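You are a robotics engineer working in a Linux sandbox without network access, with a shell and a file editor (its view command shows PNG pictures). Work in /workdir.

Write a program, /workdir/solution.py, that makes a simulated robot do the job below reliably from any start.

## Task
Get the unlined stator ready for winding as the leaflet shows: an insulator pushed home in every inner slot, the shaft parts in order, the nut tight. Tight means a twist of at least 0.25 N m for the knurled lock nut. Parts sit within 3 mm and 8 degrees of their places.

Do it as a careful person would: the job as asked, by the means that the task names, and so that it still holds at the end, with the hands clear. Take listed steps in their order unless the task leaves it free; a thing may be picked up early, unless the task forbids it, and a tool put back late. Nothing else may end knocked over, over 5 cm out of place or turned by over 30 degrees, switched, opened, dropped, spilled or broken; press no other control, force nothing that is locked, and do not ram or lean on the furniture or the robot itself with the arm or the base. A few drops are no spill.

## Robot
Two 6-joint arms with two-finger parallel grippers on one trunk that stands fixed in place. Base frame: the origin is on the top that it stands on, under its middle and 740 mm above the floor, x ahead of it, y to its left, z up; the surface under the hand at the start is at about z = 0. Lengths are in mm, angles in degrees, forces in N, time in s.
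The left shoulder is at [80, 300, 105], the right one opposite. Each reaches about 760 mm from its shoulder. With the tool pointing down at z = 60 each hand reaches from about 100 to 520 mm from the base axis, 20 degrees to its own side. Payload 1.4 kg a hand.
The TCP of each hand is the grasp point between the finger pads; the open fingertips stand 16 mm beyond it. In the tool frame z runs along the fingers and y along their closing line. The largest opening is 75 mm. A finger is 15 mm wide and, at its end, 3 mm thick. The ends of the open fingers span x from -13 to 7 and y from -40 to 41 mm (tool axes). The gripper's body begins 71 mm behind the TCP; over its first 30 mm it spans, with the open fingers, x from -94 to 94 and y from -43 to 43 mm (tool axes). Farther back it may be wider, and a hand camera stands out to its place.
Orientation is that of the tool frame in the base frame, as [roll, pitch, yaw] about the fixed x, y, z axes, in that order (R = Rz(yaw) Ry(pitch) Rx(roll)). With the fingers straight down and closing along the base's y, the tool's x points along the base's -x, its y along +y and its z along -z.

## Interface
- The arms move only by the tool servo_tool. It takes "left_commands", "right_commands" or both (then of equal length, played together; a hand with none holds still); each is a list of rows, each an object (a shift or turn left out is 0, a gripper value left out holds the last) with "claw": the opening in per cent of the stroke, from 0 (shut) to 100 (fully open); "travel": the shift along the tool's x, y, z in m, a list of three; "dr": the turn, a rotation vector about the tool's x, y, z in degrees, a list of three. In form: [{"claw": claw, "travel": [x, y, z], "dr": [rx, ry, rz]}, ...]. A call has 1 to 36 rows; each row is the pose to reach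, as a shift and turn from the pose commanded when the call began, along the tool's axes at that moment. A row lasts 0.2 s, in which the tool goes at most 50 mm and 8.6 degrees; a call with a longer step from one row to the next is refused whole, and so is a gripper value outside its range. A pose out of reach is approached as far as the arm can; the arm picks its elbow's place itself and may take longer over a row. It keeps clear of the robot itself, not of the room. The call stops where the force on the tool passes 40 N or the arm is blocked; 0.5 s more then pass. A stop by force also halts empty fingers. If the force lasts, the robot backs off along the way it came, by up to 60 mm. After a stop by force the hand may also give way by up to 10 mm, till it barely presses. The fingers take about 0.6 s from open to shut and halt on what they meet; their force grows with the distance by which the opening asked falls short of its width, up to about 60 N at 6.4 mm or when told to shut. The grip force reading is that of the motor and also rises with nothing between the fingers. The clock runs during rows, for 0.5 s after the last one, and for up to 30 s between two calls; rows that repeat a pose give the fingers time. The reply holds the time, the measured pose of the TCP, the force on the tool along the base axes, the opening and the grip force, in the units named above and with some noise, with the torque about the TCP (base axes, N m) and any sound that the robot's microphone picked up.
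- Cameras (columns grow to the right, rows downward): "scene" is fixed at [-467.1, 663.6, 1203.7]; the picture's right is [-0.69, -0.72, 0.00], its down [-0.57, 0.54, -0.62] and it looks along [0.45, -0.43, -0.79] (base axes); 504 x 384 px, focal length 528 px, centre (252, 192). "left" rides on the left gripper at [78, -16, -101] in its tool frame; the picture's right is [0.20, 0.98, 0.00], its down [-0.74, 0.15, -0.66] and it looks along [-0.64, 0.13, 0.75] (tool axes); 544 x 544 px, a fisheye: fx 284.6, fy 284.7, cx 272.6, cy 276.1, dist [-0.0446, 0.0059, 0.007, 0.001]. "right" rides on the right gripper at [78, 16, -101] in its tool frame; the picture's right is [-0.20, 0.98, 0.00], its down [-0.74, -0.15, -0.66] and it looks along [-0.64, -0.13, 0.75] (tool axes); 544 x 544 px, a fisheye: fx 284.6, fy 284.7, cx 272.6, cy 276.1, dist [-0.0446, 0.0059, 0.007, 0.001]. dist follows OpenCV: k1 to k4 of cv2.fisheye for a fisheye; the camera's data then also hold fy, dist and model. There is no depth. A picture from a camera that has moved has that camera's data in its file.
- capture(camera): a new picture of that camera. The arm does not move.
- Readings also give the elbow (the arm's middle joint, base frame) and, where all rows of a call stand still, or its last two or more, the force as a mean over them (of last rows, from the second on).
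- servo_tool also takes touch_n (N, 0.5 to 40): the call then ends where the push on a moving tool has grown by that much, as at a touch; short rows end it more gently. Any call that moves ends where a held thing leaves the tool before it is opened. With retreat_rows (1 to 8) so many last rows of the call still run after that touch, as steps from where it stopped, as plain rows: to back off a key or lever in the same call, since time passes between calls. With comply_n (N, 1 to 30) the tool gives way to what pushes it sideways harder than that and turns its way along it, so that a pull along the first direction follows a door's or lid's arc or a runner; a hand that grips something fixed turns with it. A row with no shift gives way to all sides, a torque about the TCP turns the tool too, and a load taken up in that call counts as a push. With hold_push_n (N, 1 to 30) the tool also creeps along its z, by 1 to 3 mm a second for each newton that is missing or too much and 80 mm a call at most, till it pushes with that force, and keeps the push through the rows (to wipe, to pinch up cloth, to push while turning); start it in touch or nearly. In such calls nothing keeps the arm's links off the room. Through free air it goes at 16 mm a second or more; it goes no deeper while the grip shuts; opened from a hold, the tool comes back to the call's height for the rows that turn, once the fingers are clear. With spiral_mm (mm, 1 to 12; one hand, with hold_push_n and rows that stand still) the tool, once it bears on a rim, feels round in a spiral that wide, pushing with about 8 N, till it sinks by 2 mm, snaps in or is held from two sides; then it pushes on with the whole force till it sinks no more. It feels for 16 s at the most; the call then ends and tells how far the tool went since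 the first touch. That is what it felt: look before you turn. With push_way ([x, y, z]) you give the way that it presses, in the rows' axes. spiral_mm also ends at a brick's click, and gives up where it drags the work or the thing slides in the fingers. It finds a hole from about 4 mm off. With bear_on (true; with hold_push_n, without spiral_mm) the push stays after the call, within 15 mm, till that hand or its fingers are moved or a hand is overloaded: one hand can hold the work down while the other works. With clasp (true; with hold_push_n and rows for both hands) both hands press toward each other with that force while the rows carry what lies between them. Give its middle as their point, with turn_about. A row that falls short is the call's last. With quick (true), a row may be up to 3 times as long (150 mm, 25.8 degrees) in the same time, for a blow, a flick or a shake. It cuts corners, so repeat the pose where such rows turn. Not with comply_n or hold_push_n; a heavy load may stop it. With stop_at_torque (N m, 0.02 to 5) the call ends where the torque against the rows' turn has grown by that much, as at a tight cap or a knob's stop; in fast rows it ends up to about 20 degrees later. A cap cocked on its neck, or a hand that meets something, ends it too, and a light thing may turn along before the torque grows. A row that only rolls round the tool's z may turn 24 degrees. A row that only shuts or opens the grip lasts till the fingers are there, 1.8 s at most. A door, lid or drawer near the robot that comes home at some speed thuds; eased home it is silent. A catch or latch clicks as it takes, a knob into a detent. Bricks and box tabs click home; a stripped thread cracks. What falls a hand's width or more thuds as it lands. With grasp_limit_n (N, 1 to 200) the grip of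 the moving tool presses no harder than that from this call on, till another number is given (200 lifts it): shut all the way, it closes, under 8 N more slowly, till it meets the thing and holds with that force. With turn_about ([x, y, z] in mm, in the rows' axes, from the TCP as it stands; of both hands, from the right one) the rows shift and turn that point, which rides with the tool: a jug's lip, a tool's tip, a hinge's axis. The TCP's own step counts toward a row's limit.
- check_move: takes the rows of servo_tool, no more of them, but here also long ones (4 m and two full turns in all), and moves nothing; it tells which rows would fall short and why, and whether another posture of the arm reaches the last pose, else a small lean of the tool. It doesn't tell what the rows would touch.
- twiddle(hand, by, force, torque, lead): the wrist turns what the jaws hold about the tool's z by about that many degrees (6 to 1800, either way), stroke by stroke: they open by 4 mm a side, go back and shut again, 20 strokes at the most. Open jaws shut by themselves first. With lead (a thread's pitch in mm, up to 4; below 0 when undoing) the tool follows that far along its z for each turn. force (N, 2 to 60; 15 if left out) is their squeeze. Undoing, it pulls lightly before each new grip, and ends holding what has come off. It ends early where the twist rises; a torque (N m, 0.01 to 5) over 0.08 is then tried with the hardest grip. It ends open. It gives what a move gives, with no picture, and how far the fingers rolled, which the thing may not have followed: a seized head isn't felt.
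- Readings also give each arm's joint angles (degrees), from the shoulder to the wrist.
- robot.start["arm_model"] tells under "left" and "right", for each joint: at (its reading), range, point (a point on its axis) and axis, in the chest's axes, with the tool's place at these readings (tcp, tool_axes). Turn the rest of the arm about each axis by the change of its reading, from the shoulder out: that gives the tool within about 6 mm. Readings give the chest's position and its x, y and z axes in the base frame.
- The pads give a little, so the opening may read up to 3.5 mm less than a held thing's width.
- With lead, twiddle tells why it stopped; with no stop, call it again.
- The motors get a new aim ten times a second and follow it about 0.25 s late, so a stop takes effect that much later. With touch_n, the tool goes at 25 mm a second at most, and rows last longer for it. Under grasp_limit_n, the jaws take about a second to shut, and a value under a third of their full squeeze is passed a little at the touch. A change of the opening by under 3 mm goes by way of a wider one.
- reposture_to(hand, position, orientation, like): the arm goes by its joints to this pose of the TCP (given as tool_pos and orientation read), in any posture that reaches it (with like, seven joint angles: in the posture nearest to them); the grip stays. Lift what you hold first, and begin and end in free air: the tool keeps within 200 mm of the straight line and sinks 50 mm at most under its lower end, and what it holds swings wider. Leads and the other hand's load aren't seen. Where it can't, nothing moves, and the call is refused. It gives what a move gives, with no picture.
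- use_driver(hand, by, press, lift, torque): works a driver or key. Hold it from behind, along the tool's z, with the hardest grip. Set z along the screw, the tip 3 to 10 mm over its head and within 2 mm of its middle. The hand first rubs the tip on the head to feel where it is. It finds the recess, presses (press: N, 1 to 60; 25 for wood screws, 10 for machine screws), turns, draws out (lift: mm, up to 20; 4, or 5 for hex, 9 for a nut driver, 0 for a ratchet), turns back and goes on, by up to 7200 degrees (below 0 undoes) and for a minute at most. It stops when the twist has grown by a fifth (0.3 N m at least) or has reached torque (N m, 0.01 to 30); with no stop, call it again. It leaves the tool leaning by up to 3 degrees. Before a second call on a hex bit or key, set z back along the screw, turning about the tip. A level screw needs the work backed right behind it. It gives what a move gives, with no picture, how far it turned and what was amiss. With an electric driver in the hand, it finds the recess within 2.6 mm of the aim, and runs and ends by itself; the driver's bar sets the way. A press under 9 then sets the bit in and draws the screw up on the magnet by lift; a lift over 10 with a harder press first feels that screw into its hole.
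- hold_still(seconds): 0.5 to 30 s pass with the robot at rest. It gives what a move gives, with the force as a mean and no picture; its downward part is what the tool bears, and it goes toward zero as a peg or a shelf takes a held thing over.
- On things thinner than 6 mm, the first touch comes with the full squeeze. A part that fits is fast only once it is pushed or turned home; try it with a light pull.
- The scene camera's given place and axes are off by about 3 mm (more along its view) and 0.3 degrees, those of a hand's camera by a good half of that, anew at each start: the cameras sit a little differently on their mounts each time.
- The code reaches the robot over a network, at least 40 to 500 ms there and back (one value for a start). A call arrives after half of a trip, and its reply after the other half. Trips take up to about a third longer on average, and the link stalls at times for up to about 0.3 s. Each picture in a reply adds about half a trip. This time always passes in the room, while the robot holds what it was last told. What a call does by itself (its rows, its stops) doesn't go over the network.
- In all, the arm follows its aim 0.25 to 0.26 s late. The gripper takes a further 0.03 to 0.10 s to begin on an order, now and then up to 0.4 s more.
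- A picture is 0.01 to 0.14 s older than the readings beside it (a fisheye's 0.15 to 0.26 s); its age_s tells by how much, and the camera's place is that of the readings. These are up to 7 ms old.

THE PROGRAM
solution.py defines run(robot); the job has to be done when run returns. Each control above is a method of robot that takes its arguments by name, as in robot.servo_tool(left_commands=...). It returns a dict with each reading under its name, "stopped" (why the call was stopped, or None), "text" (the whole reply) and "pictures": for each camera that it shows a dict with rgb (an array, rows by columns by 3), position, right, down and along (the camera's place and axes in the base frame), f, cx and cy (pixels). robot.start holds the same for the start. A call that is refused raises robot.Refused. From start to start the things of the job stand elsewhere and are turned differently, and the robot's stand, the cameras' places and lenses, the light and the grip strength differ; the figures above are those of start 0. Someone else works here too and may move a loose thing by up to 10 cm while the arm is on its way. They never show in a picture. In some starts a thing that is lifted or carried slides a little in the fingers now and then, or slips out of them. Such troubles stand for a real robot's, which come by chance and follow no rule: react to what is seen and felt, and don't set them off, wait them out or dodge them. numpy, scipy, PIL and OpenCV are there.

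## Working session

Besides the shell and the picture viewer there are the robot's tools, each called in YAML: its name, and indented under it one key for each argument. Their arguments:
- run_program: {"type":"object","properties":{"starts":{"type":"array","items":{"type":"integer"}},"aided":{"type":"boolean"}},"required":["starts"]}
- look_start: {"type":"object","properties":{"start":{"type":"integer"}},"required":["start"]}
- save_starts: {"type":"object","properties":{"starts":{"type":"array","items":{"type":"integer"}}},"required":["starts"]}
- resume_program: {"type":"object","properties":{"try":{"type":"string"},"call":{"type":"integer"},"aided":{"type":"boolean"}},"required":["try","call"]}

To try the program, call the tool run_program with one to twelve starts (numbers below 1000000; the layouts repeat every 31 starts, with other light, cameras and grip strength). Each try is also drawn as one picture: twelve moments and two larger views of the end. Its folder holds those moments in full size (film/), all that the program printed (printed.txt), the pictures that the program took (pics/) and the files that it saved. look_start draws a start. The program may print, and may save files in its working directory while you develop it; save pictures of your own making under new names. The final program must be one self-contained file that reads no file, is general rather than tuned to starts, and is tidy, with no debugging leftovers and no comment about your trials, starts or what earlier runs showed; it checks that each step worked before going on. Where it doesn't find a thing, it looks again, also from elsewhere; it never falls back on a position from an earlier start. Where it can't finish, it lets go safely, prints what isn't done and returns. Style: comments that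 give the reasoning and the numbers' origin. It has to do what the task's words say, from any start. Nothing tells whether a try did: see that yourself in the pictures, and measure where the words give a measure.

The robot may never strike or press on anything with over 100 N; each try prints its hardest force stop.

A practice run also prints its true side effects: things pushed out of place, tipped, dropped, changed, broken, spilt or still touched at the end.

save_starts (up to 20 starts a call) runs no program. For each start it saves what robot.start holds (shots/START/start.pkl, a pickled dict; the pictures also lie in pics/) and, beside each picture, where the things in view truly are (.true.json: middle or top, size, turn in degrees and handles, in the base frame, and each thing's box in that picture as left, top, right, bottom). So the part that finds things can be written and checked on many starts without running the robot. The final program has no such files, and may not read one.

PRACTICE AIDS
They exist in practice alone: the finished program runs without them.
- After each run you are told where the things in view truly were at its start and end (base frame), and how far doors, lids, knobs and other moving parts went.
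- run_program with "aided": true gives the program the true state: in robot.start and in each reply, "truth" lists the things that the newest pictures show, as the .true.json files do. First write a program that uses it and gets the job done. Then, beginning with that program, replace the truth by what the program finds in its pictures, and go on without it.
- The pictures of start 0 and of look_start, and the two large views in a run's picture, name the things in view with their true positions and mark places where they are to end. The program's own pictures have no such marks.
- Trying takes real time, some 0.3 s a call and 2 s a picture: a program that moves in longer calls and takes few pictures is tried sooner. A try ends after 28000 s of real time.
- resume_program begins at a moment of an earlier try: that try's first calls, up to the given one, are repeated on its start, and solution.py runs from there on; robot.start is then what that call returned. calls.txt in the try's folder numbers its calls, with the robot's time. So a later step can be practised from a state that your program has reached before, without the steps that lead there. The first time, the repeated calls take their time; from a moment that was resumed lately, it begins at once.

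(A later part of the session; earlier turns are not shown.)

```bash
cd /workdir; cat > tmp/tab.py <<'E'
import json,glob,collections
for s in range(31):
    th={}
    for c in ['scene','left','right']:
        try: d=json.load(open(f'shots/{s}/pics/000_{c}.true.json'))
        except Exception as e: continue
        for t in d['things']:
            th[(t['name'],tuple(t['centre']))]=t
    n=collections.Counter(k[0] for k in th)
    print(s,dict(n))
    for k,t in th.items():
        if t['name']!='slot insulator' or t['tilt']!=0 or t['centre'][2] not in (16,28): print('    ',{a:b for a,b in t.items() if a!='box'})
E
sleep 20; python3 tmp/tab.py
```

```text
0 {'slot insulator': 14, 'red hub guard': 1, 'brass shaft spacer': 1}
     {'name': 'red hub guard', 'centre': [338.0, 477.0, 6.0], 'size': [52.0, 52.0, 12.0], 'yaw': -139.0, 'tilt': 0, 'foot_top_z': [0.0, 12.0]}
     {'name': 'brass shaft spacer', 'centre': [351.0, 247.0, 17.0], 'size': [25.0, 24.0, 34.0], 'yaw': 120.0, 'tilt': 0, 'foot_top_z': [0.0, 34.0]}
1 {'slot insulator': 14, 'red hub guard': 1, 'brass shaft spacer': 1}
     {'name': 'red hub guard', 'centre': [290.0, -115.0, 6.0], 'size': [52.0, 52.0, 12.0], 'yaw': -91.0, 'tilt': 0, 'foot_top_z': [0.0, 12.0]}
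     {'name': 'brass shaft spacer', 'centre': [394.0, 218.0, 17.0], 'size': [25.0, 24.0, 34.0], 'yaw': 175.0, 'tilt': 0, 'foot_top_z': [0.0, 34.0]}
2 {'slot insulator': 13, 'red hub guard': 1, 'brass shaft spacer': 1, 'green index plate': 1}
     {'name': 'red hub guard', 'centre': [373.0, 20.0, 6.0], 'size': [52.0, 52.0, 12.0], 'yaw': 173.0, 'tilt': 0, 'foot_top_z': [0.0, 12.0]}
     {'name': 'brass shaft spacer', 'centre': [200.0, 364.0, 17.0], 'size': [25.0, 24.0, 34.0], 'yaw': 146.0, 'tilt': 0, 'foot_top_z': [0.0, 34.0]}
     {'name': 'green index plate', 'centre': [96.0, -45.0, 5.0], 'size': [54.0, 53.0, 10.0], 'yaw': 99.0, 'tilt': 0, 'foot_top_z': [0.0, 10.0]}
3 {'slot insulator': 13, 'red hub guard': 1, 'brass shaft spacer': 1, 'green index plate': 1}
     {'name': 'red hub guard', 'centre': [484.0, 461.0, 6.0], 'size': [52.0, 52.0, 12.0], 'yaw': 2.0, 'tilt': 0, 'foot_top_z': [0.0, 12.0]}
     {'name': 'brass shaft spacer', 'centre': [255.0, 588.0, 17.0], 'size': [25.0, 24.0, 34.0], 'yaw': 49.0, 'tilt': 0, 'foot_top_z': [0.0, 34.0]}
     {'name': 'green index plate', 'centre': [343.0, -112.0, 5.0], 'size': [54.0, 53.0, 10.0], 'yaw': 0.0, 'tilt': 0, 'foot_top_z': [0.0, 10.0]}
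4 {'slot insulator': 14, 'red hub guard': 1, 'brass shaft spacer': 1}
     {'name': 'slot insulator', 'centre': [205.0, -29.0, 6.0], 'size': [23.0, 15.0, 32.0], 'yaw': 8.0, 'tilt': 86, 'foot_top_z': [-5.0, 18.0]}
     {'name': 'slot insulator', 'centre': [309.0, -183.0, 26.0], 'size': [23.0, 15.0, 32.0], 'yaw': -1.0, 'tilt': 0, 'foot_top_z': [10.0, 42.0]}
     {'name': 'red hub guard', 'centre': [364.0, 253.0, 6.0], 'size': [52.0, 52.0, 12.0], 'yaw': -98.0, 'tilt': 0, 'foot_top_z': [0.0, 12.0]}
     {'name': 'brass shaft spacer', 'centre': [280.0, 514.0, 17.0], 'size': [25.0, 24.0, 34.0], 'yaw': 119.0, 'tilt': 0, 'foot_top_z': [0.0, 34.0]}
5 {'slot insulator': 14, 'red hub guard': 1, 'brass shaft spacer': 1}
     {'name': 'slot insulator', 'centre': [282.0, -126.0, 6.0], 'size': [23.0, 15.0, 32.0], 'yaw': -65.0, 'tilt': 86, 'foot_top_z': [-5.0, 18.0]}
     {'name': 'slot insulator', 'centre': [296.0, -341.0, 11.0], 'size': [23.0, 15.0, 32.0], 'yaw': -4.0, 'tilt': 86, 'foot_top_z': [-2.0, 24.0]}
     {'name': 'slot insulator', 'centre': [171.0, -394.0, 6.0], 'size': [23.0, 15.0, 32.0], 'yaw': 2.0, 'tilt': 86, 'foot_top_z': [-5.0, 18.0]}
     {'name': 'red hub guard', 'centre': [373.0, 140.0, 6.0], 'size': [52.0, 52.0, 12.0], 'yaw': 155.0, 'tilt': 0, 'foot_top_z': [0.0, 12.0]}
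     {'name': 'brass shaft spacer', 'centre': [299.0, 194.0, 17.0], 'size': [25.0, 24.0, 34.0], 'yaw': -78.0, 'tilt': 0, 'foot_top_z': [0.0, 34.0]}
6 {'slot insulator': 11, 'red hub guard': 1, 'brass shaft spacer': 1, 'green index plate': 1, 'black shaft collar': 1, 'knurled lock nut': 1}
     {'name': 'red hub guard', 'centre': [376.0, 56.0, 6.0], 'size': [52.0, 52.0, 12.0], 'yaw': 123.0, 'tilt': 0, 'foot_top_z': [0.0, 12.0]}
     {'name': 'brass shaft spacer', 'centre': [364.0, 376.0, 17.0], 'size': [25.0, 24.0, 34.0], 'yaw': 106.0, 'tilt': 0, 'foot_top_z': [0.0, 34.0]}
     {'name': 'green index plate', 'centre': [323.0, -247.0, 5.0], 'size': [54.0, 53.0, 10.0], 'yaw': 18.0, 'tilt': 0, 'foot_top_z': [0.0, 10.0]}
     {'name': 'black shaft collar', 'centre': [107.0, -50.0, 10.0], 'size': [30.0, 29.0, 20.0], 'yaw': -142.0, 'tilt': 0, 'foot_top_z': [0.0, 20.0]}
     {'name': 'knurled lock nut', 'centre': [359.0, -324.0, 7.0], 'size': [36.0, 34.0, 14.0], 'yaw': 151.0, 'tilt': 0, 'foot_top_z': [0.0, 14.0]}
7 {'slot insulator': 13, 'red hub guard': 1, 'brass shaft spacer': 1, 'green index plate': 1}
     {'name': 'red hub guard', 'centre': [336.0, 221.0, 6.0], 'size': [52.0, 52.0, 12.0], 'yaw': 112.0, 'tilt': 0, 'foot_top_z': [0.0, 12.0]}
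     {'name': 'brass shaft spacer', 'centre': [291.0, 489.0, 17.0], 'size': [25.0, 24.0, 34.0], 'yaw': 27.0, 'tilt': 0, 'foot_top_z': [0.0, 34.0]}
     {'name': 'green index plate', 'centre': [383.0, -25.0, 5.0], 'size': [54.0, 53.0, 10.0], 'yaw': -15.0, 'tilt': 0, 'foot_top_z': [0.0, 10.0]}
8 {'slot insulator': 14, 'red hub guard': 1, 'brass shaft spacer': 1}
     {'name': 'slot insulator', 'centre': [186.0, 170.0, 6.0], 'size': [23.0, 15.0, 32.0], 'yaw': -85.0, 'tilt': 86, 'foot_top_z': [-5.0, 18.0]}
     {'name': 'red hub guard', 'centre': [138.0, 94.0, 6.0], 'size': [52.0, 52.0, 12.0], 'yaw': 6.0, 'tilt': 0, 'foot_top_z': [0.0, 12.0]}
     {'name': 'brass shaft spacer', 'centre': [396.0, 321.0, 17.0], 'size': [25.0, 24.0, 34.0], 'yaw': -136.0, 'tilt': 0, 'foot_top_z': [0.0, 34.0]}
9 {'slot insulator': 13, 'red hub guard': 1, 'brass shaft spacer': 1, 'green index plate': 1}
     {'name': 'slot insulator', 'centre': [335.0, 435.0, 6.0], 'size': [23.0, 15.0, 32.0], 'yaw': -41.0, 'tilt': 86, 'foot_top_z': [-5.0, 18.0]}
     {'name': 'slot insulator', 'centre': [292.0, 310.0, 6.0], 'size': [23.0, 15.0, 32.0], 'yaw': -23.0, 'tilt': 86, 'foot_top_z': [-5.0, 18.0]}
     {'name': 'slot insulator', 'centre': [295.0, -166.0, 11.0], 'size': [23.0, 15.0, 32.0], 'yaw': 20.0, 'tilt': 86, 'foot_top_z': [-1.0, 24.0]}
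     {'name': 'red hub guard', 'centre': [325.0, 357.0, 6.0], 'size': [52.0, 52.0, 12.0], 'yaw': -106.0, 'tilt': 0, 'foot_top_z': [0.0, 12.0]}
     {'name': 'brass shaft spacer', 'centre': [143.0, 516.0, 17.0], 'size': [25.0, 24.0, 34.0], 'yaw': 172.0, 'tilt': 0, 'foot_top_z': [0.0, 34.0]}
     {'name': 'green index plate', 'centre': [312.0, -35.0, 5.0], 'size': [54.0, 53.0, 10.0], 'yaw': -84.0, 'tilt': 0, 'foot_top_z': [0.0, 10.0]}
10 {'slot insulator': 14, 'red hub guard': 1, 'brass shaft spacer': 1}
     {'name': 'slot insulator', 'centre': [292.0, -109.0, 6.0], 'size': [23.0, 15.0, 32.0], 'yaw': 153.0, 'tilt': 86, 'foot_top_z': [-5.0, 18.0]}
     {'name': 'slot insulator', 'centre': [293.0, -215.0, 6.0], 'size': [23.0, 15.0, 32.0], 'yaw': -99.0, 'tilt': 86, 'foot_top_z': [-5.0, 18.0]}
     {'name': 'slot insulator', 'centre': [339.0, -284.0, 26.0], 'size': [23.0, 15.0, 32.0], 'yaw': -154.0, 'tilt': 0, 'foot_top_z': [10.0, 42.0]}
     {'name': 'red hub guard', 'centre': [357.0, 121.0, 6.0], 'size': [52.0, 52.0, 12.0], 'yaw': -90.0, 'tilt': 0, 'foot_top_z': [0.0, 12.0]}
     {'name': 'brass shaft spacer', 'centre': [410.0, -69.0, 17.0], 'size': [25.0, 24.0, 34.0], 'yaw': -131.0, 'tilt': 0, 'foot_top_z': [0.0, 34.0]}
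11 {'slot insulator': 13, 'red hub guard': 1, 'brass shaft spacer': 1, 'green index plate': 1}
     {'name': 'red hub guard', 'centre': [245.0, 593.0, 6.0], 'size': [52.0, 52.0, 12.0], 'yaw': 16.0, 'tilt': 0, 'foot_top_z': [0.0, 12.0]}
     {'name': 'brass shaft spacer', 'centre': [109.0, 564.0, 17.0], 'size': [25.0, 24.0, 34.0], 'yaw': -74.0, 'tilt': 0, 'foot_top_z': [0.0, 34.0]}
     {'name': 'green index plate', 'centre': [334.0, -166.0, 5.0], 'size': [54.0, 53.0, 10.0], 'yaw': 119.0, 'tilt': 0, 'foot_top_z': [0.0, 10.0]}
12 {'slot insulator': 14, 'red hub guard': 1, 'brass shaft spacer': 1}
     {'name': 'slot insulator', 'centre': [303.0, -239.0, 6.0], 'size': [23.0, 15.0, 32.0], 'yaw': 100.0, 'tilt': 86, 'foot_top_z': [-5.0, 18.0]}
     {'name': 'red hub guard', 'centre': [380.0, -60.0, 6.0], 'size': [52.0, 52.0, 12.0], 'yaw': 138.0, 'tilt': 0, 'foot_top_z': [0.0, 12.0]}
     {'name': 'brass shaft spacer', 'centre': [90.0, 170.0, 17.0], 'size': [25.0, 24.0, 34.0], 'yaw': 68.0, 'tilt': 0, 'foot_top_z': [0.0, 34.0]}
13 {'slot insulator': 14, 'red hub guard': 1, 'brass shaft spacer': 1}
     {'name': 'red hub guard', 'centre': [121.0, -163.0, 6.0], 'size': [52.0, 52.0, 12.0], 'yaw': -112.0, 'tilt': 0, 'foot_top_z': [0.0, 12.0]}
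     {'name': 'brass shaft spacer', 'centre': [59.0, 65.0, 17.0], 'size': [25.0, 24.0, 34.0], 'yaw': 55.0, 'tilt': 0, 'foot_top_z': [0.0, 34.0]}
14 {'slot insulator': 14, 'red hub guard': 1, 'green index plate': 1}
     {'name': 'slot insulator', 'centre': [283.0, 263.0, 6.0], 'size': [23.0, 15.0, 32.0], 'yaw': 79.0, 'tilt': 86, 'foot_top_z': [-5.0, 18.0]}
     {'name': 'slot insulator', 'centre': [177.0, -70.0, 6.0], 'size': [23.0, 15.0, 32.0], 'yaw': -78.0, 'tilt': 86, 'foot_top_z': [-5.0, 18.0]}
     {'name': 'slot insulator', 'centre': [245.0, -240.0, 6.0], 'size': [23.0, 15.0, 32.0], 'yaw': 109.0, 'tilt': 86, 'foot_top_z': [-5.0, 18.0]}
     {'name': 'red hub guard', 'centre': [428.0, 423.0, 6.0], 'size': [52.0, 52.0, 12.0], 'yaw': -78.0, 'tilt': 0, 'foot_top_z': [0.0, 12.0]}
     {'name': 'green index plate', 'centre': [393.0, -21.0, 5.0], 'size': [54.0, 53.0, 10.0], 'yaw': -161.0, 'tilt': 0, 'foot_top_z': [0.0, 10.0]}
15 {'slot insulator': 14, 'red hub guard': 1, 'brass shaft spacer': 1}
     {'name': 'red hub guard', 'centre': [302.0, 198.0, 6.0], 'size': [52.0, 52.0, 12.0], 'yaw': 176.0, 'tilt': 0, 'foot_top_z': [0.0, 12.0]}
     {'name': 'brass shaft spacer', 'centre': [369.0, 241.0, 17.0], 'size': [25.0, 24.0, 34.0], 'yaw': 134.0, 'tilt': 0, 'foot_top_z': [0.0, 34.0]}
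16 {'slot insulator': 13, 'red hub guard': 1, 'brass shaft spacer': 1, 'green index plate': 1}
     {'name': 'slot insulator', 'centre': [112.0, 177.0, 6.0], 'size': [23.0, 15.0, 32.0], 'yaw': 98.0, 'tilt': 86, 'foot_top_z': [-5.0, 18.0]}
     {'name': 'slot insulator', 'centre': [330.0, -486.0, 6.0], 'size': [23.0, 15.0, 32.0], 'yaw': 129.0, 'tilt': 86, 'foot_top_z': [-5.0, 18.0]}
     {'name': 'red hub guard', 'centre': [310.0, -53.0, 6.0], 'size': [52.0, 52.0, 12.0], 'yaw': -135.0, 'tilt': 0, 'foot_top_z': [0.0, 12.0]}
     {'name': 'brass shaft spacer', 'centre': [283.0, 189.0, 17.0], 'size': [25.0, 24.0, 34.0], 'yaw': 149.0, 'tilt': 0, 'foot_top_z': [0.0, 34.0]}
     {'name': 'green index plate', 'centre': [375.0, -425.0, 5.0], 'size': [54.0, 53.0, 10.0], 'yaw': 150.0, 'tilt': 0, 'foot_top_z': [0.0, 10.0]}
17 {'slot insulator': 13, 'red hub guard': 1, 'brass shaft spacer': 1, 'green index plate': 1}
     {'name': 'slot insulator', 'centre': [391.0, 295.0, 26.0], 'size': [23.0, 15.0, 32.0], 'yaw': 136.0, 'tilt': 0, 'foot_top_z': [10.0, 42.0]}
     {'name': 'red hub guard', 'centre': [315.0, 194.0, 6.0], 'size': [52.0, 52.0, 12.0], 'yaw': -151.0, 'tilt': 0, 'foot_top_z': [0.0, 12.0]}
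     {'name': 'brass shaft spacer', 'centre': [76.0, 528.0, 17.0], 'size': [25.0, 24.0, 34.0], 'yaw': 166.0, 'tilt': 0, 'foot_top_z': [0.0, 34.0]}
     {'name': 'green index plate', 'centre': [381.0, 315.0, 5.0], 'size': [54.0, 53.0, 10.0], 'yaw': 179.0, 'tilt': 0, 'foot_top_z': [0.0, 10.0]}
18 {'slot insulator': 14, 'red hub guard': 1, 'brass shaft spacer': 1}
     {'name': 'slot insulator', 'centre': [290.0, 426.0, 11.0], 'size': [23.0, 15.0, 32.0], 'yaw': -180.0, 'tilt': 86, 'foot_top_z': [-1.0, 24.0]}
     {'name': 'red hub guard', 'centre': [410.0, 433.0, 6.0], 'size': [52.0, 52.0, 12.0], 'yaw': 112.0, 'tilt': 0, 'foot_top_z': [0.0, 12.0]}
     {'name': 'brass shaft spacer', 'centre': [348.0, 543.0, 17.0], 'size': [25.0, 24.0, 34.0], 'yaw': 96.0, 'tilt': 0, 'foot_top_z': [0.0, 34.0]}
19 {'slot insulator': 13, 'red hub guard': 1, 'brass shaft spacer': 1, 'green index plate': 1}
     {'name': 'red hub guard', 'centre': [330.0, 221.0, 6.0], 'size': [52.0, 52.0, 12.0], 'yaw': 79.0, 'tilt': 0, 'foot_top_z': [0.0, 12.0]}
     {'name': 'brass shaft spacer', 'centre': [156.0, 232.0, 17.0], 'size': [25.0, 24.0, 34.0], 'yaw': -86.0, 'tilt': 0, 'foot_top_z': [0.0, 34.0]}
     {'name': 'green index plate', 'centre': [415.0, -177.0, 5.0], 'size': [54.0, 53.0, 10.0], 'yaw': -80.0, 'tilt': 0, 'foot_top_z': [0.0, 10.0]}
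20 {'slot insulator': 12, 'brass shaft spacer': 1, 'green index plate': 1, 'black shaft collar': 1, 'knurled lock nut': 1}
     {'name': 'brass shaft spacer', 'centre': [142.0, 265.0, 17.0], 'size': [25.0, 24.0, 34.0], 'yaw': -51.0, 'tilt': 0, 'foot_top_z': [0.0, 34.0]}
     {'name': 'green index plate', 'centre': [362.0, 96.0, 5.0], 'size': [54.0, 53.0, 10.0], 'yaw': -106.0, 'tilt': 0, 'foot_top_z': [0.0, 10.0]}
     {'name': 'black shaft collar', 'centre': [140.0, -111.0, 10.0], 'size': [30.0, 29.0, 20.0], 'yaw': -98.0, 'tilt': 0, 'foot_top_z': [0.0, 20.0]}
     {'name': 'knurled lock nut', 'centre': [477.0, -129.0, 7.0], 'size': [36.0, 34.0, 14.0], 'yaw': 160.0, 'tilt': 0, 'foot_top_z': [0.0, 14.0]}
21 {'slot insulator': 14, 'red hub guard': 1, 'brass shaft spacer': 1}
     {'name': 'slot insulator', 'centre': [164.0, 201.0, 11.0], 'size': [23.0, 15.0, 32.0], 'yaw': 2.0, 'tilt': 86, 'foot_top_z': [-1.0, 24.0]}
     {'name': 'slot insulator', 'centre': [254.0, -401.0, 11.0], 'size': [23.0, 15.0, 32.0], 'yaw': 15.0, 'tilt': 86, 'foot_top_z': [-2.0, 24.0]}
     {'name': 'red hub guard', 'centre': [371.0, 185.0, 6.0], 'size': [52.0, 52.0, 12.0], 'yaw': -64.0, 'tilt': 0, 'foot_top_z': [0.0, 12.0]}
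     {'name': 'brass shaft spacer', 'centre': [391.0, 264.0, 17.0], 'size': [25.0, 24.0, 34.0], 'yaw': 13.0, 'tilt': 0, 'foot_top_z': [0.0, 34.0]}
22 {'slot insulator': 14, 'red hub guard': 1, 'brass shaft spacer': 1}
     {'name': 'slot insulator', 'centre': [291.0, -346.0, 26.0], 'size': [23.0, 15.0, 32.0], 'yaw': 115.0, 'tilt': 0, 'foot_top_z': [10.0, 42.0]}
     {'name': 'red hub guard', 'centre': [344.0, 359.0, 6.0], 'size': [52.0, 52.0, 12.0], 'yaw': 139.0, 'tilt': 0, 'foot_top_z': [0.0, 12.0]}
     {'name': 'brass shaft spacer', 'centre': [376.0, 443.0, 17.0], 'size': [25.0, 24.0, 34.0], 'yaw': -2.0, 'tilt': 0, 'foot_top_z': [0.0, 34.0]}
23 {'slot insulator': 13, 'red hub guard': 1, 'brass shaft spacer': 1, 'green index plate': 1}
     {'name': 'red hub guard', 'centre': [380.0, 403.0, 6.0], 'size': [52.0, 52.0, 12.0], 'yaw': -55.0, 'tilt': 0, 'foot_top_z': [0.0, 12.0]}
     {'name': 'brass shaft spacer', 'centre': [244.0, 26.0, 17.0], 'size': [25.0, 24.0, 34.0], 'yaw': -55.0, 'tilt': 0, 'foot_top_z': [0.0, 34.0]}
     {'name': 'green index plate', 'centre': [380.0, 27.0, 5.0], 'size': [54.0, 53.0, 10.0], 'yaw': 164.0, 'tilt': 0, 'foot_top_z': [0.0, 10.0]}
24 {'slot insulator': 14, 'red hub guard': 1, 'brass shaft spacer': 1}
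     {'name': 'slot insulator', 'centre': [348.0, 179.0, 6.0], 'size': [23.0, 15.0, 32.0], 'yaw': -65.0, 'tilt': 86, 'foot_top_z': [-5.0, 18.0]}
     {'name': 'red hub guard', 'centre': [411.0, 178.0, 6.0], 'size': [52.0, 52.0, 12.0], 'yaw': 78.0, 'tilt': 0, 'foot_top_z': [0.0, 12.0]}
     {'name': 'brass shaft spacer', 'centre': [64.0, 120.0, 17.0], 'size': [25.0, 24.0, 34.0], 'yaw': 47.0, 'tilt': 0, 'foot_top_z': [0.0, 34.0]}
25 {'slot insulator': 14, 'red hub guard': 1, 'brass shaft spacer': 1}
     {'name': 'slot insulator', 'centre': [353.0, 195.0, 26.0], 'size': [23.0, 15.0, 32.0], 'yaw': -1.0, 'tilt': 0, 'foot_top_z': [10.0, 42.0]}
     {'name': 'red hub guard', 'centre': [66.0, 645.0, 6.0], 'size': [52.0, 52.0, 12.0], 'yaw': 178.0, 'tilt': 0, 'foot_top_z': [0.0, 12.0]}
     {'name': 'brass shaft spacer', 'centre': [29.0, 450.0, 17.0], 'size': [25.0, 24.0, 34.0], 'yaw': 64.0, 'tilt': 0, 'foot_top_z': [0.0, 34.0]}
26 {'slot insulator': 14, 'red hub guard': 1, 'brass shaft spacer': 1}
     {'name': 'red hub guard', 'centre': [323.0, 29.0, 6.0], 'size': [52.0, 52.0, 12.0], 'yaw': 25.0, 'tilt': 0, 'foot_top_z': [0.0, 12.0]}
     {'name': 'brass shaft spacer', 'centre': [401.0, 175.0, 17.0], 'size': [25.0, 24.0, 34.0], 'yaw': -124.0, 'tilt': 0, 'foot_top_z': [0.0, 34.0]}
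27 {'slot insulator': 13, 'red hub guard': 1, 'brass shaft spacer': 1, 'green index plate': 1}
     {'name': 'slot insulator', 'centre': [292.0, -251.0, 6.0], 'size': [23.0, 15.0, 32.0], 'yaw': -72.0, 'tilt': 86, 'foot_top_z': [-5.0, 18.0]}
     {'name': 'red hub guard', 'centre': [136.0, 90.0, 6.0], 'size': [52.0, 52.0, 12.0], 'yaw': 94.0, 'tilt': 0, 'foot_top_z': [0.0, 12.0]}
     {'name': 'brass shaft spacer', 'centre': [407.0, 91.0, 17.0], 'size': [25.0, 24.0, 34.0], 'yaw': -135.0, 'tilt': 0, 'foot_top_z': [0.0, 34.0]}
     {'name': 'green index plate', 'centre': [341.0, -256.0, 5.0], 'size': [54.0, 53.0, 10.0], 'yaw': -94.0, 'tilt': 0, 'foot_top_z': [0.0, 10.0]}
28 {'slot insulator': 13, 'red hub guard': 1, 'brass shaft spacer': 1, 'green index plate': 1}
     {'name': 'red hub guard', 'centre': [45.0, 162.0, 6.0], 'size': [52.0, 52.0, 12.0], 'yaw': 89.0, 'tilt': 0, 'foot_top_z': [0.0, 12.0]}
     {'name': 'brass shaft spacer', 'centre': [158.0, -5.0, 17.0], 'size': [25.0, 24.0, 34.0], 'yaw': 94.0, 'tilt': 0, 'foot_top_z': [0.0, 34.0]}
     {'name': 'green index plate', 'centre': [327.0, -332.0, 5.0], 'size': [54.0, 53.0, 10.0], 'yaw': 102.0, 'tilt': 0, 'foot_top_z': [0.0, 10.0]}
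29 {'slot insulator': 14, 'red hub guard': 1, 'brass shaft spacer': 1}
     {'name': 'red hub guard', 'centre': [132.0, 142.0, 6.0], 'size': [52.0, 52.0, 12.0], 'yaw': -9.0, 'tilt': 0, 'foot_top_z': [0.0, 12.0]}
     {'name': 'brass shaft spacer', 'centre': [114.0, 412.0, 17.0], 'size': [25.0, 24.0, 34.0], 'yaw': 9.0, 'tilt': 0, 'foot_top_z': [0.0, 34.0]}
30 {'slot insulator': 12, 'red hub guard': 1, 'brass shaft spacer': 1, 'green index plate': 1, 'black shaft collar': 1}
     {'name': 'red hub guard', 'centre': [378.0, 401.0, 6.0], 'size': [52.0, 52.0, 12.0], 'yaw': -7.0, 'tilt': 0, 'foot_top_z': [0.0, 12.0]}
     {'name': 'brass shaft spacer', 'centre': [111.0, 484.0, 17.0], 'size': [25.0, 24.0, 34.0], 'yaw': 83.0, 'tilt': 0, 'foot_top_z': [0.0, 34.0]}
     {'name': 'green index plate', 'centre': [437.0, -198.0, 5.0], 'size': [54.0, 53.0, 10.0], 'yaw': -71.0, 'tilt': 0, 'foot_top_z': [0.0, 10.0]}
     {'name': 'black shaft collar', 'centre': [143.0, 142.0, 10.0], 'size': [30.0, 29.0, 20.0], 'yaw': 54.0, 'tilt': 0, 'foot_top_z': [0.0, 20.0]}
```

```bash
cd /workdir; mkdir -p dev; cat > dev/base0.py <<'E'
import numpy as np, cv2, pickle, time, math
from scipy.spatial.transform import Rotation as Rot
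def R_of(rpy): return Rot.from_euler('xyz',rpy,degrees=True).as_matrix()
def Rz(a): return Rot.from_euler('z',a,degrees=True).as_matrix()
def Ry(a): return Rot.from_euler('y',a,degrees=True).as_matrix()
def Rx(a): return Rot.from_euler('x',a,degrees=True).as_matrix()
DOWN=np.diag([-1.,1,-1])
class Bot:
    def __init__(s,robot):
        s.r=robot; s.last=robot.start; s.log=[]
        s.cmd={h:[np.array(s.last[h+'_tool_pos']),R_of(s.last[h+'_orientation'])] for h in('left','right')}
    def pose(s,h): return np.array(s.last[h+'_tool_pos']),R_of(s.last[h+'_orientation'])
    def move(s,h,p,R=None,claw=None,step=30,astep=7,hold=1,**kw):
        p0,R0=s.cmd[h]; p=np.array(p,float); R=R0 if R is None else R
        d=R0.T@(p-p0); rv=Rot.from_matrix(R0.T@R).as_rotvec(degrees=True)
        n=int(max(1,np.ceil(np.linalg.norm(d)/step),np.ceil(np.linalg.norm(rv)/astep)))
        rows=[]
        for i in list(range(1,n+1))+[n]*hold:
            row={'travel':(d*i/n/1000).tolist(),'dr':(rv*i/n).tolist()}
            if claw is not None: row['claw']=claw
            rows.append(row)
        s.last=s.r.servo_tool(**{h+'_commands':rows},**kw)
        s.cmd[h]=[p,R]
        pp,RR=s.pose(h)
        print(h,'cmd',p.round(1),'err',(pp-p).round(1),'rot',Rot.from_matrix(RR@R.T).as_rotvec(degrees=True).round(2),'F',s.last[h+'_ft_force'],'q',s.last[h+'_joint angles'],s.last['stopped'],'t',s.last['time'],list(s.last.get('pictures',{})))
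        return s.last
    def cap(s,c,tag=''):
        r=s.r.capture(camera=c)
        s.log.append((tag,c,r,dict(s.last)))
        return r
    def save(s): pickle.dump(s.log,open('log.pkl','wb'))
E
cat > dev/exp1.py <<'E'
def run(robot):
    b=Bot(robot)
    import os,sys
    print(os.getcwd(),os.listdir('.'),sys.version,[a for a in dir(robot) if not a.startswith('_')])
    print(robot.start.get('truth'))
    r=b.move('left',[380,295,250],DOWN)
    print(r['text']); print(r.keys())
    r=b.cap('left'); print(r['text']); print(r.keys())
    b.move('left',[330,200,260],DOWN@Ry(-20)); b.cap('left')
    b.move('left',[380,120,260],DOWN); b.cap('left')
    b.move('left',[400,80,220],DOWN); b.cap('left')
    b.move('left',[420,20,220],DOWN); b.cap('left')
    b.move('left',[420,150,220],DOWN); b.cap('left')
    b.move('left',[330,80,220],DOWN); b.cap('left')
    b.move('left',[300,80,200],DOWN); b.cap('left'); b.cap('scene')
    b.save()
E
cat dev/base0.py dev/exp1.py > solution.py
```

```text
(no output)
```

run_program:
  starts: [1]
  aided: true

```text
start 1: the program ran to its end; ended at 14 s after 17 calls; force stops 0; side effects: none; picture: runs/004_start1/film.png
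truly, at the start (base frame, mm): slot insulator middle [299.0, 414.0, 16.0], turned 12.0 degrees; slot insulator middle [193.0, 328.0, 16.0], turned -4.0 degrees; slot insulator middle [154.0, 298.0, 16.0], turned 67.0 degrees; slot insulator middle [341.0, 271.0, 16.0], turned -98.0 degrees; slot insulator middle [312.0, 230.0, 16.0], turned -22.0 degrees; slot insulator middle [296.0, 165.0, 16.0], turned -138.0 degrees; slot insulator middle [145.0, -5.0, 16.0], turned -154.0 degrees; slot insulator middle [135.0, -105.0, 16.0], turned 4.0 degrees; slot insulator middle [212.0, -153.0, 28.0], turned -5.0 degrees; slot insulator middle [360.0, -143.0, 16.0], turned 79.0 degrees; slot insulator middle [207.0, -220.0, 28.0], turned -5.0 degrees; slot insulator middle [204.0, -254.0, 28.0], turned -5.0 degrees; slot insulator middle [299.0, -243.0, 16.0], turned -9.0 degrees; slot insulator middle [350.0, -343.0, 16.0], turned 96.0 degrees; red hub guard middle [290.0, -115.0, 6.0], turned -91.0 degrees; brass shaft spacer middle [394.0, 218.0, 17.0], turned 175.0 degrees
truly, at the end (base frame, mm): slot insulator middle [299.0, 414.0, 16.0], turned 12.0 degrees; slot insulator middle [193.0, 328.0, 16.0], turned -4.0 degrees; slot insulator middle [154.0, 298.0, 16.0], turned 67.0 degrees; slot insulator middle [341.0, 271.0, 16.0], turned -98.0 degrees; slot insulator middle [312.0, 230.0, 16.0], turned -22.0 degrees; slot insulator middle [296.0, 165.0, 16.0], turned -138.0 degrees; slot insulator middle [145.0, -5.0, 16.0], turned -154.0 degrees; slot insulator middle [135.0, -105.0, 16.0], turned 4.0 degrees; slot insulator middle [212.0, -153.0, 28.0], turned -5.0 degrees; slot insulator middle [360.0, -143.0, 16.0], turned 79.0 degrees; slot insulator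 middle [207.0, -220.0, 28.0], turned -5.0 degrees; slot insulator middle [204.0, -254.0, 28.0], turned -5.0 degrees; slot insulator middle [299.0, -243.0, 16.0], turned -9.0 degrees; slot insulator middle [350.0, -343.0, 16.0], turned 96.0 degrees; red hub guard middle [290.0, -115.0, 6.0], turned -91.0 degrees; brass shaft spacer middle [394.0, 218.0, 17.0], turned 175.0 degrees
50.6]
left_orientation: [-179.3, -0.3, -179.9]
left_ft_force: [5.6, -1.2, 2.5]
left_wrist_torque: [-0.08, -0.02, 0.0]
left_grip_width: 75.0
left_grip_force: 0.1
left_joint angles: [0.5, 25.1, 0.0, 68.1, 87.2, 89.3, 0.5]
left_elbow: [189.1, 296.9, 345.1]
left hand out of reach, approached as far as the arm can: row 2 (row 2: joint 4 at its end (1 is at the shoulder); short by 14.0 mm and 0.0 degrees)
right_tool_pos: [398.5, -294.7, 120.7]
right_orientation: [179.4, -1.1, 179.9]
right_ft_force: [-0.3, 0.8, 0.6]
right_wrist_torque: [0.0, 0.02, 0.02]
right_grip_width: 75.0
right_grip_force: 0.1
right_joint angles: [0.5, 25.9, 0.0, 73.8, 81.3, 89.3, 0.6]
right_elbow: [195.8, -297.6, 342.7]
left joints allow a turn about the tool's z of: [120.0, -120.0]
chest position: [-0.1, -0.0, 104.9]
chest axes: [[1.0, 0.0, 0.0], [0.0, 1.0, 0.0], [0.0, 0.0, 1.0]]
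dict_keys(['stopped', 'text', 'time', 'left_tool_pos', 'left_orientation', 'left_ft_force', 'left_wrist_torque', 'left_grip_width', 'left_grip_force', 'left_joint angles', 'left_elbow', 'left hand out of reach, approached as far as the arm can', 'right_tool_pos', 'right_orientation', 'right_ft_force', 'right_wrist_torque', 'right_grip_width', 'right_grip_force', 'right_joint angles', 'right_elbow', "left joints allow a turn about the tool's z of", 'chest position', 'chest axes', 'truth', 'pictures'])
taken
dict_keys(['stopped', 'text', 'taken', 'truth', 'pictures'])
left cmd [330. 200. 260.] err [ 11.9  -1.3 -94.9] rot [-0.56  1.   -0.5 ] F [3.0, -0.5, 1.9] q [20.3, -1.1, 0.0, 96.2, 66.8, 95.8, 19.0] None t 3.0 []
left cmd [380. 120. 260.] err [  2.2  21.3 -91.8] rot [-0.4  -5.6  -0.02] F [-4.2, 2.9, -3.8] q [24.3, 25.6, 0.0, 62.4, 86.8, 91.9, 24.1] None t 4.8 []
left cmd [400.  80. 220.] err [  0.7  21.8 -89.3] rot [-0.2  -4.4  -0.11] F [-4.9, 3.3, -2.0] q [28.0, 34.3, 0.0, 57.9, 83.8, 91.9, 27.9] None t 6.4 []
left cmd [420.  20. 220.] err [ -7.5  55.7 -88.5] rot [-0.9  -5.4  -0.04] F [-5.6, 4.0, -2.8] q [30.2, 40.4, 0.0, 47.6, 86.9, 91.9, 30.0] None t 7.8 []
left cmd [420. 150. 220.] err [ -8.   53.8 -97.2] rot [ 0.31 -3.6   0.31] F [5.2, -2.3, 1.9] q [14.1, 27.5, 0.0, 70.3, 78.7, 91.2, 14.4] None t 10.0 []
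left cmd [330.  80. 220.] err [  -8.5   53.  -101.7] rot [-0.6  -3.5  -0.12] F [4.4, -1.8, 1.4] q [29.3, 13.6, 0.0, 90.4, 72.7, 91.2, 29.1] None t 12.0 []
left cmd [300.  80. 200.] err [  -7.4   52.4 -103.5] rot [-0.8  -3.5  -0.12] F [3.4, -1.7, 0.1] q [31.8, 8.3, 0.0, 101.6, 66.6, 91.2, 31.7] None t 13.6 []
```

```bash
cd /workdir; ls runs/004_start1 runs/004_start1/*/; head -c 2500 runs/004_start1/printed.txt; cat runs/004_start1/calls.txt | cut -c1-200
```

```text
runs/004_start1:
calls.txt
film
film.png
log.pkl
pics
printed.txt
solution.py

runs/004_start1/film/:
00_0s.png
01_0s.png
02_5s.png
03_5s.png
04_5s.png
05_10s.png
06_10s.png
07_14s.png
08_14s.png
09_14s.png
10_14s.png
11_14s.png

runs/004_start1/pics/:
000_left.json
000_left.png
000_right.json
000_right.png
000_scene.json
000_scene.png
002_left.json
002_left.png
004_left.json
004_left.png
006_left.json
006_left.png
009_left.json
009_left.png
011_left.json
011_left.png
013_left.json
013_left.png
016_left.json
016_left.png
018_left.json
018_left.png
019_scene.json
019_scene.png
/workdir/runs/004_start1 ['.link', 'solution.py', 'printed.txt', 'pics'] 3.13.15 (main, Aug  5 2026, 12:25:43) [GCC 15.3.0] ['Refused', 'start']
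[{'name': 'slot insulator', 'centre': [299.0, 414.0, 16.0], 'size': [23.0, 15.0, 32.0], 'yaw': 12.0, 'tilt': 0, 'foot_top_z': [0.0, 32.0]}, {'name': 'slot insulator', 'centre': [193.0, 328.0, 16.0], 'size': [23.0, 15.0, 32.0], 'yaw': -4.0, 'tilt': 0, 'foot_top_z': [0.0, 32.0]}, {'name': 'slot insulator', 'centre': [154.0, 298.0, 16.0], 'size': [23.0, 15.0, 32.0], 'yaw': 67.0, 'tilt': 0, 'foot_top_z': [0.0, 32.0]}, {'name': 'slot insulator', 'centre': [341.0, 271.0, 16.0], 'size': [23.0, 15.0, 32.0], 'yaw': -98.0, 'tilt': 0, 'foot_top_z': [0.0, 32.0]}, {'name': 'slot insulator', 'centre': [312.0, 230.0, 16.0], 'size': [23.0, 15.0, 32.0], 'yaw': -22.0, 'tilt': 0, 'foot_top_z': [0.0, 32.0]}, {'name': 'slot insulator', 'centre': [296.0, 165.0, 16.0], 'size': [23.0, 15.0, 32.0], 'yaw': -138.0, 'tilt': 0, 'foot_top_z': [0.0, 32.0]}, {'name': 'slot insulator', 'centre': [145.0, -5.0, 16.0], 'size': [23.0, 15.0, 32.0], 'yaw': -154.0, 'tilt': 0, 'foot_top_z': [0.0, 32.0]}, {'name': 'slot insulator', 'centre': [135.0, -105.0, 16.0], 'size': [23.0, 15.0, 32.0], 'yaw': 4.0, 'tilt': 0, 'foot_top_z': [0.0, 32.0]}, {'name': 'slot insulator', 'centre': [212.0, -153.0, 28.0], 'size': [23.0, 15.0, 32.0], 'yaw': -5.0, 'tilt': 0, 'foot_top_z': [12.0, 44.0]}, {'name': 'slot insulator', 'centre': [360.0, -143.0, 16.0], 'size': [23.0, 15.0, 32.0], 'yaw': 79.0, 'tilt': 0, 'foot_top_z': [0.0, 32.0]}, {'name': 'slot insulator', 'centre': [207.0, -220.0, 28.0], 'size': [23.0, 15.0, 32.0], 'yaw': -5.0, 'tilt': 0, 'foot_top_z': [12.0, 44.0]}, {'name': 'slot insulator', 'centre': [204.0, -254.0, 28.0], 'size': [23.0, 15.0, 32.0], 'yaw': -5.0, 'tilt': 0, 'foot_top_z': [12.0, 44.0]}, {'name': 'slot insulator', 'centre': [299.0, -243.0, 16.0], 'size': [23.0, 15.0, 32.0], 'yaw': -9.0, 'tilt': 0, 'foot_top_z':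 [0.0, 32.0]}, {'name': 'slot insulator', 'centre': [350.0, -343.0, 16.0], 'size': [23.0, 15.0, 32.0], 'yaw': 96.0, 'tilt': 0, 'foot_top_z': [0.0, 32.0]}, {'name': 'red hub guard', 'centre': [290.0, -115.0, 6.0], 'size': [52.0, 52.0, 12.0], 'yaw': -91.0, 'tilt': 0, 'foot_top_z': [0.0, 12.0]}, {'name': 'brass shaft spacer', 'centre': [394.0, 218.0, 17.0], 'size': [25.0, 24.0, 34.0], 'yaw': 175.0, 'tilt': 0, 'foot_top_z': [0.0, 34.0]}]
left cmd [380. 295. 250.] err [ 14.4  -0.2 -99.4] rot [-0.7  0.3  0.1] F [5.6, -1.2, 2.5] q [0.5, 25.1, 0.0, 681 1.0 s servo_tool
2 1.2 s capture
3 3.0 s servo_tool
4 3.2 s capture
5 4.8 s servo_tool
6 5.0 s capture
7 6.4 s servo_tool
8 6.6 s capture
9 7.8 s servo_tool
10 8.0 s capture
11 10.0 s servo_tool
12 10.2 s capture
13 12.0 s servo_tool
14 12.2 s capture
15 13.6 s servo_tool
16 13.8 s capture
17 14.1 s capture
```

View /workdir/runs/004_start1/film.png

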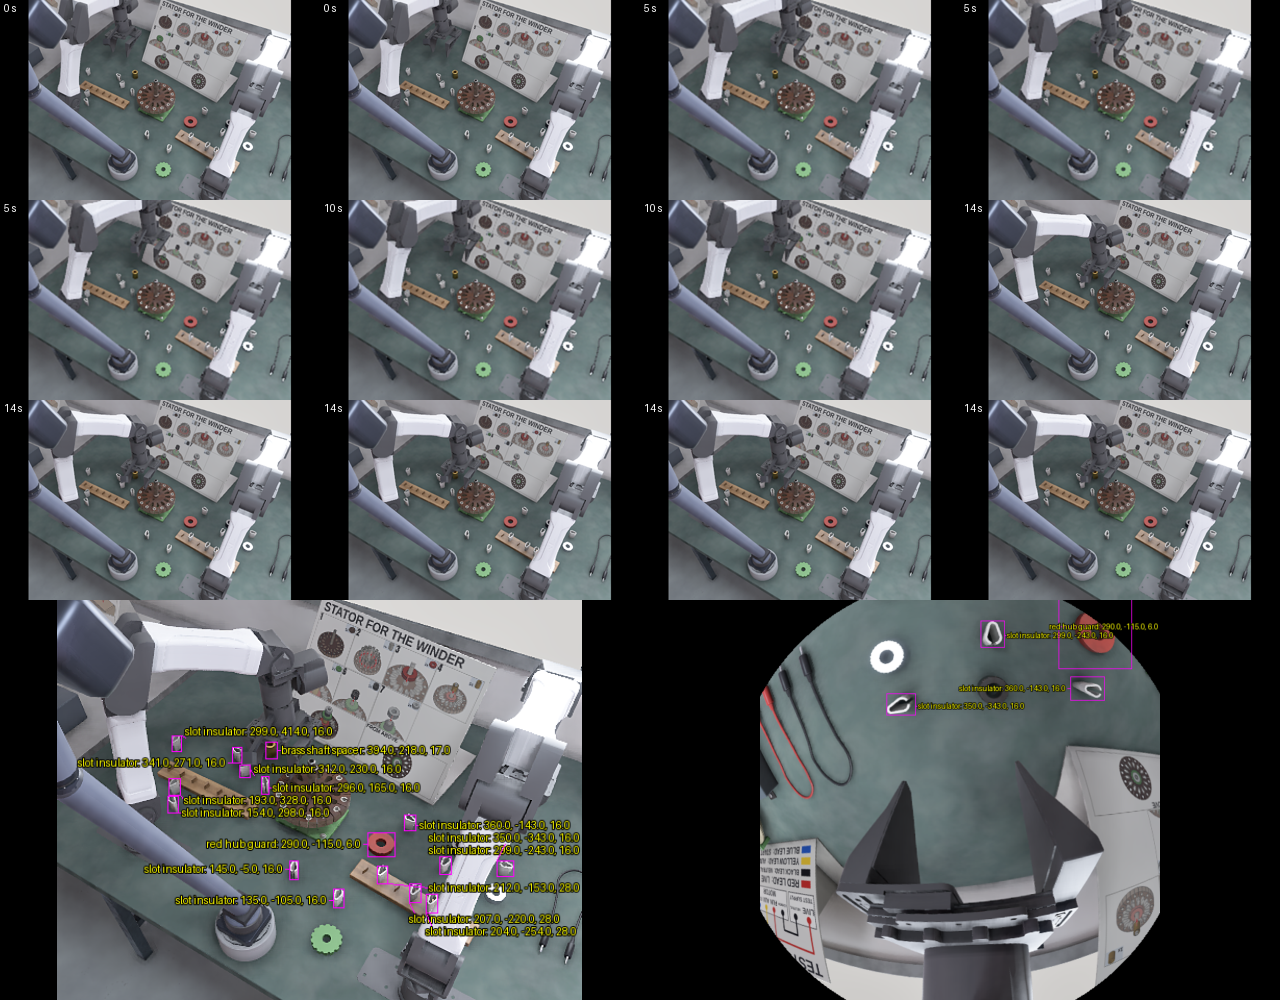

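```bash
cd /workdir; cat > tmp/kin.py <<'E'
import numpy as np,pickle
from scipy.spatial.transform import Rotation as Rot
np.set_printoptions(suppress=True,precision=2,linewidth=150)
for s in [0,1,5,16]:
  d=pickle.load(open(f'shots/{s}/start.pkl','rb'))
  for h in ['left','right']:
    m=d['arm_model'][h]
    idx=[0,1,3,4,5,6]
    P=np.array(m['point'])[idx]+d['chest position'];A=np.array(m['axis'])[idx];at=np.array(m['at'])[idx]
    # go to q=(0,0,90,0,90,0)
    q=np.array([0,0,90,0,90,0.])
    R=np.eye(3);t=np.zeros(3);out=[]
    for i in range(6):
        out.append((R@P[i]+t,R@A[i]))
        r=Rot.from_rotvec(A[i]/np.linalg.norm(A[i])*(q[i]-at[i]),degrees=True).as_matrix()
        t=R@(P[i]-r@P[i])+t;R=R@r
    print(s,h)
    for o in out: print('  ',o[0],o[1].round(3))
    print('  tcp',R@(np.array(m['tcp'])+d['chest position'])+t, (R@np.array(m['tool_axes']).T).round(3).tolist())
E
python3 tmp/kin.py; cd runs/004_start1/pics; python3 -c "
import cv2,numpy as np
ims=[cv2.imread(f'{n:03d}_left.png')[::-1,::-1] for n in (4,6,9,11,16,18)]
cv2.imwrite('/workdir/tmp/a.png',np.vstack([np.hstack(ims[:3]),np.hstack(ims[3:])]))"
```

```text
0 left
   [ 60.  300.   64.3] [ 0.  0. -1.]
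   [ 80.   299.96 105.2 ] [-0.  1.  0.]
   [ 80.   299.93 369.19] [-0.  1.  0.]
   [324.98 300.01 429.19] [-0.  1. -0.]
   [399.   300.02 468.73] [ 0. -0.  1.]
   [434.29 300.05 429.19] [-1.  0.  0.]
  tcp [565.33 300.05 385.27] [[-0.0, 0.0, 1.0], [-0.0, 1.0, -0.0], [-1.0, -0.0, -0.0]]
0 right
   [  60.  -300.    64.3] [0. 0. 1.]
   [  80.   -299.98  105.2 ] [0. 1. 0.]
   [  79.96 -299.97  369.2 ] [ 0.  1. -0.]
   [ 325.01 -300.01  429.17] [ 0.  1. -0.]
   [ 398.98 -300.06  468.67] [-0. -0. -1.]
   [ 434.22 -300.05  429.15] [ 1. -0. -0.]
  tcp [ 565.24 -300.05  385.12] [[-0.0, 0.0, 1.0], [-0.0, 1.0, -0.0], [-1.0, -0.0, -0.0]]
1 left
   [ 59.9 300.   64. ] [ 0.  0. -1.]
   [ 79.9  299.95 104.9 ] [0. 1. 0.]
   [ 79.9  300.   368.89] [0. 1. 0.]
   [324.85 299.99 428.91] [0. 1. 0.]
   [398.85 299.98 468.48] [ 0. -0.  1.]
   [434.16 299.96 428.95] [-1.  0.  0.]
  tcp [565.12 299.98 384.97] [[-0.0, 0.0, 1.0], [0.0, 1.0, -0.0], [-1.0, 0.0, -0.0]]
1 right
   [  59.9 -300.    64. ] [0. 0. 1.]
   [  79.9  -299.96  104.9 ] [0. 1. 0.]
   [  79.93 -299.98  368.95] [0. 1. 0.]
   [ 324.93 -300.    428.93] [0. 1. 0.]
   [ 398.91 -300.01  468.41] [-0. -0. -1.]
   [ 434.25 -299.98  428.86] [ 1.  0. -0.]
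  tcp [ 565.2  -299.96  384.89] [[-0.0, -0.0, 1.0], [-0.0, 1.0, 0.0], [-1.0, -0.0, -0.0]]
5 left
   [ 60.1 299.9  64.2] [ 0.  0. -1.]
   [ 80.1  299.87 105.1 ] [-0.  1.  0.]
   [ 80.06 299.9  369.14] [-0.  1. -0.]
   [325.08 299.91 429.05] [-0.  1. -0.]
   [399.05 299.93 468.57] [-0. -0.  1.]
   [434.29 299.92 429.04] [-1. -0.  0.]
  tcp [565.31 299.96 385.03] [[0.0, 0.0, 1.0], [-0.0, 1.0, 0.0], [-1.0, -0.0, -0.0]]
5 right
   [  60.1 -300.1   64.2] [0. 0. 1.]
   [  80.1  -300.06  105.1 ] [-0.  1.  0.]
   [  80.1  -300.08  369.19] [-0.  1. -0.]
   [ 325.09 -300.05  429.14] [-0.  1.  0.]
   [ 399.14 -300.05  468.58] [-0. -0. -1.]
   [ 434.42 -300.06  429.15] [ 1.  0. -0.]
  tcp [ 565.43 -300.04  385.13] [[-0.0, -0.0, 1.0], [0.0, 1.0, 0.0], [-1.0, 0.0, -0.0]]
16 left
   [ 60.  300.   64.3] [ 0.  0. -1.]
   [ 80.   299.98 105.2 ] [-0.  1.  0.]
   [ 79.98 299.98 369.17] [-0.  1.  0.]
   [324.99 300.02 429.25] [-0.  1. -0.]
   [399.   299.97 468.81] [0. 0. 1.]
   [434.29 299.95 429.28] [-1.  0.  0.]
  tcp [565.29 299.99 385.27] [[0.0, 0.0, 1.0], [0.0, 1.0, -0.0], [-1.0, 0.0, -0.0]]
16 right
   [  60.  -300.    64.3] [0. 0. 1.]
   [  80.02 -299.98  105.2 ] [0. 1. 0.]
   [  79.94 -299.97  369.18] [ 0.  1. -0.]
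   [ 324.96 -299.94  429.26] [ 0.  1. -0.]
   [ 398.97 -300.01  468.82] [ 0. -0. -1.]
   [ 434.26 -300.06  429.3 ] [ 1. -0.  0.]
  tcp [ 565.28 -300.06  385.32] [[0.0, 0.0, 1.0], [-0.0, 1.0, -0.0], [-1.0, -0.0, 0.0]]
```

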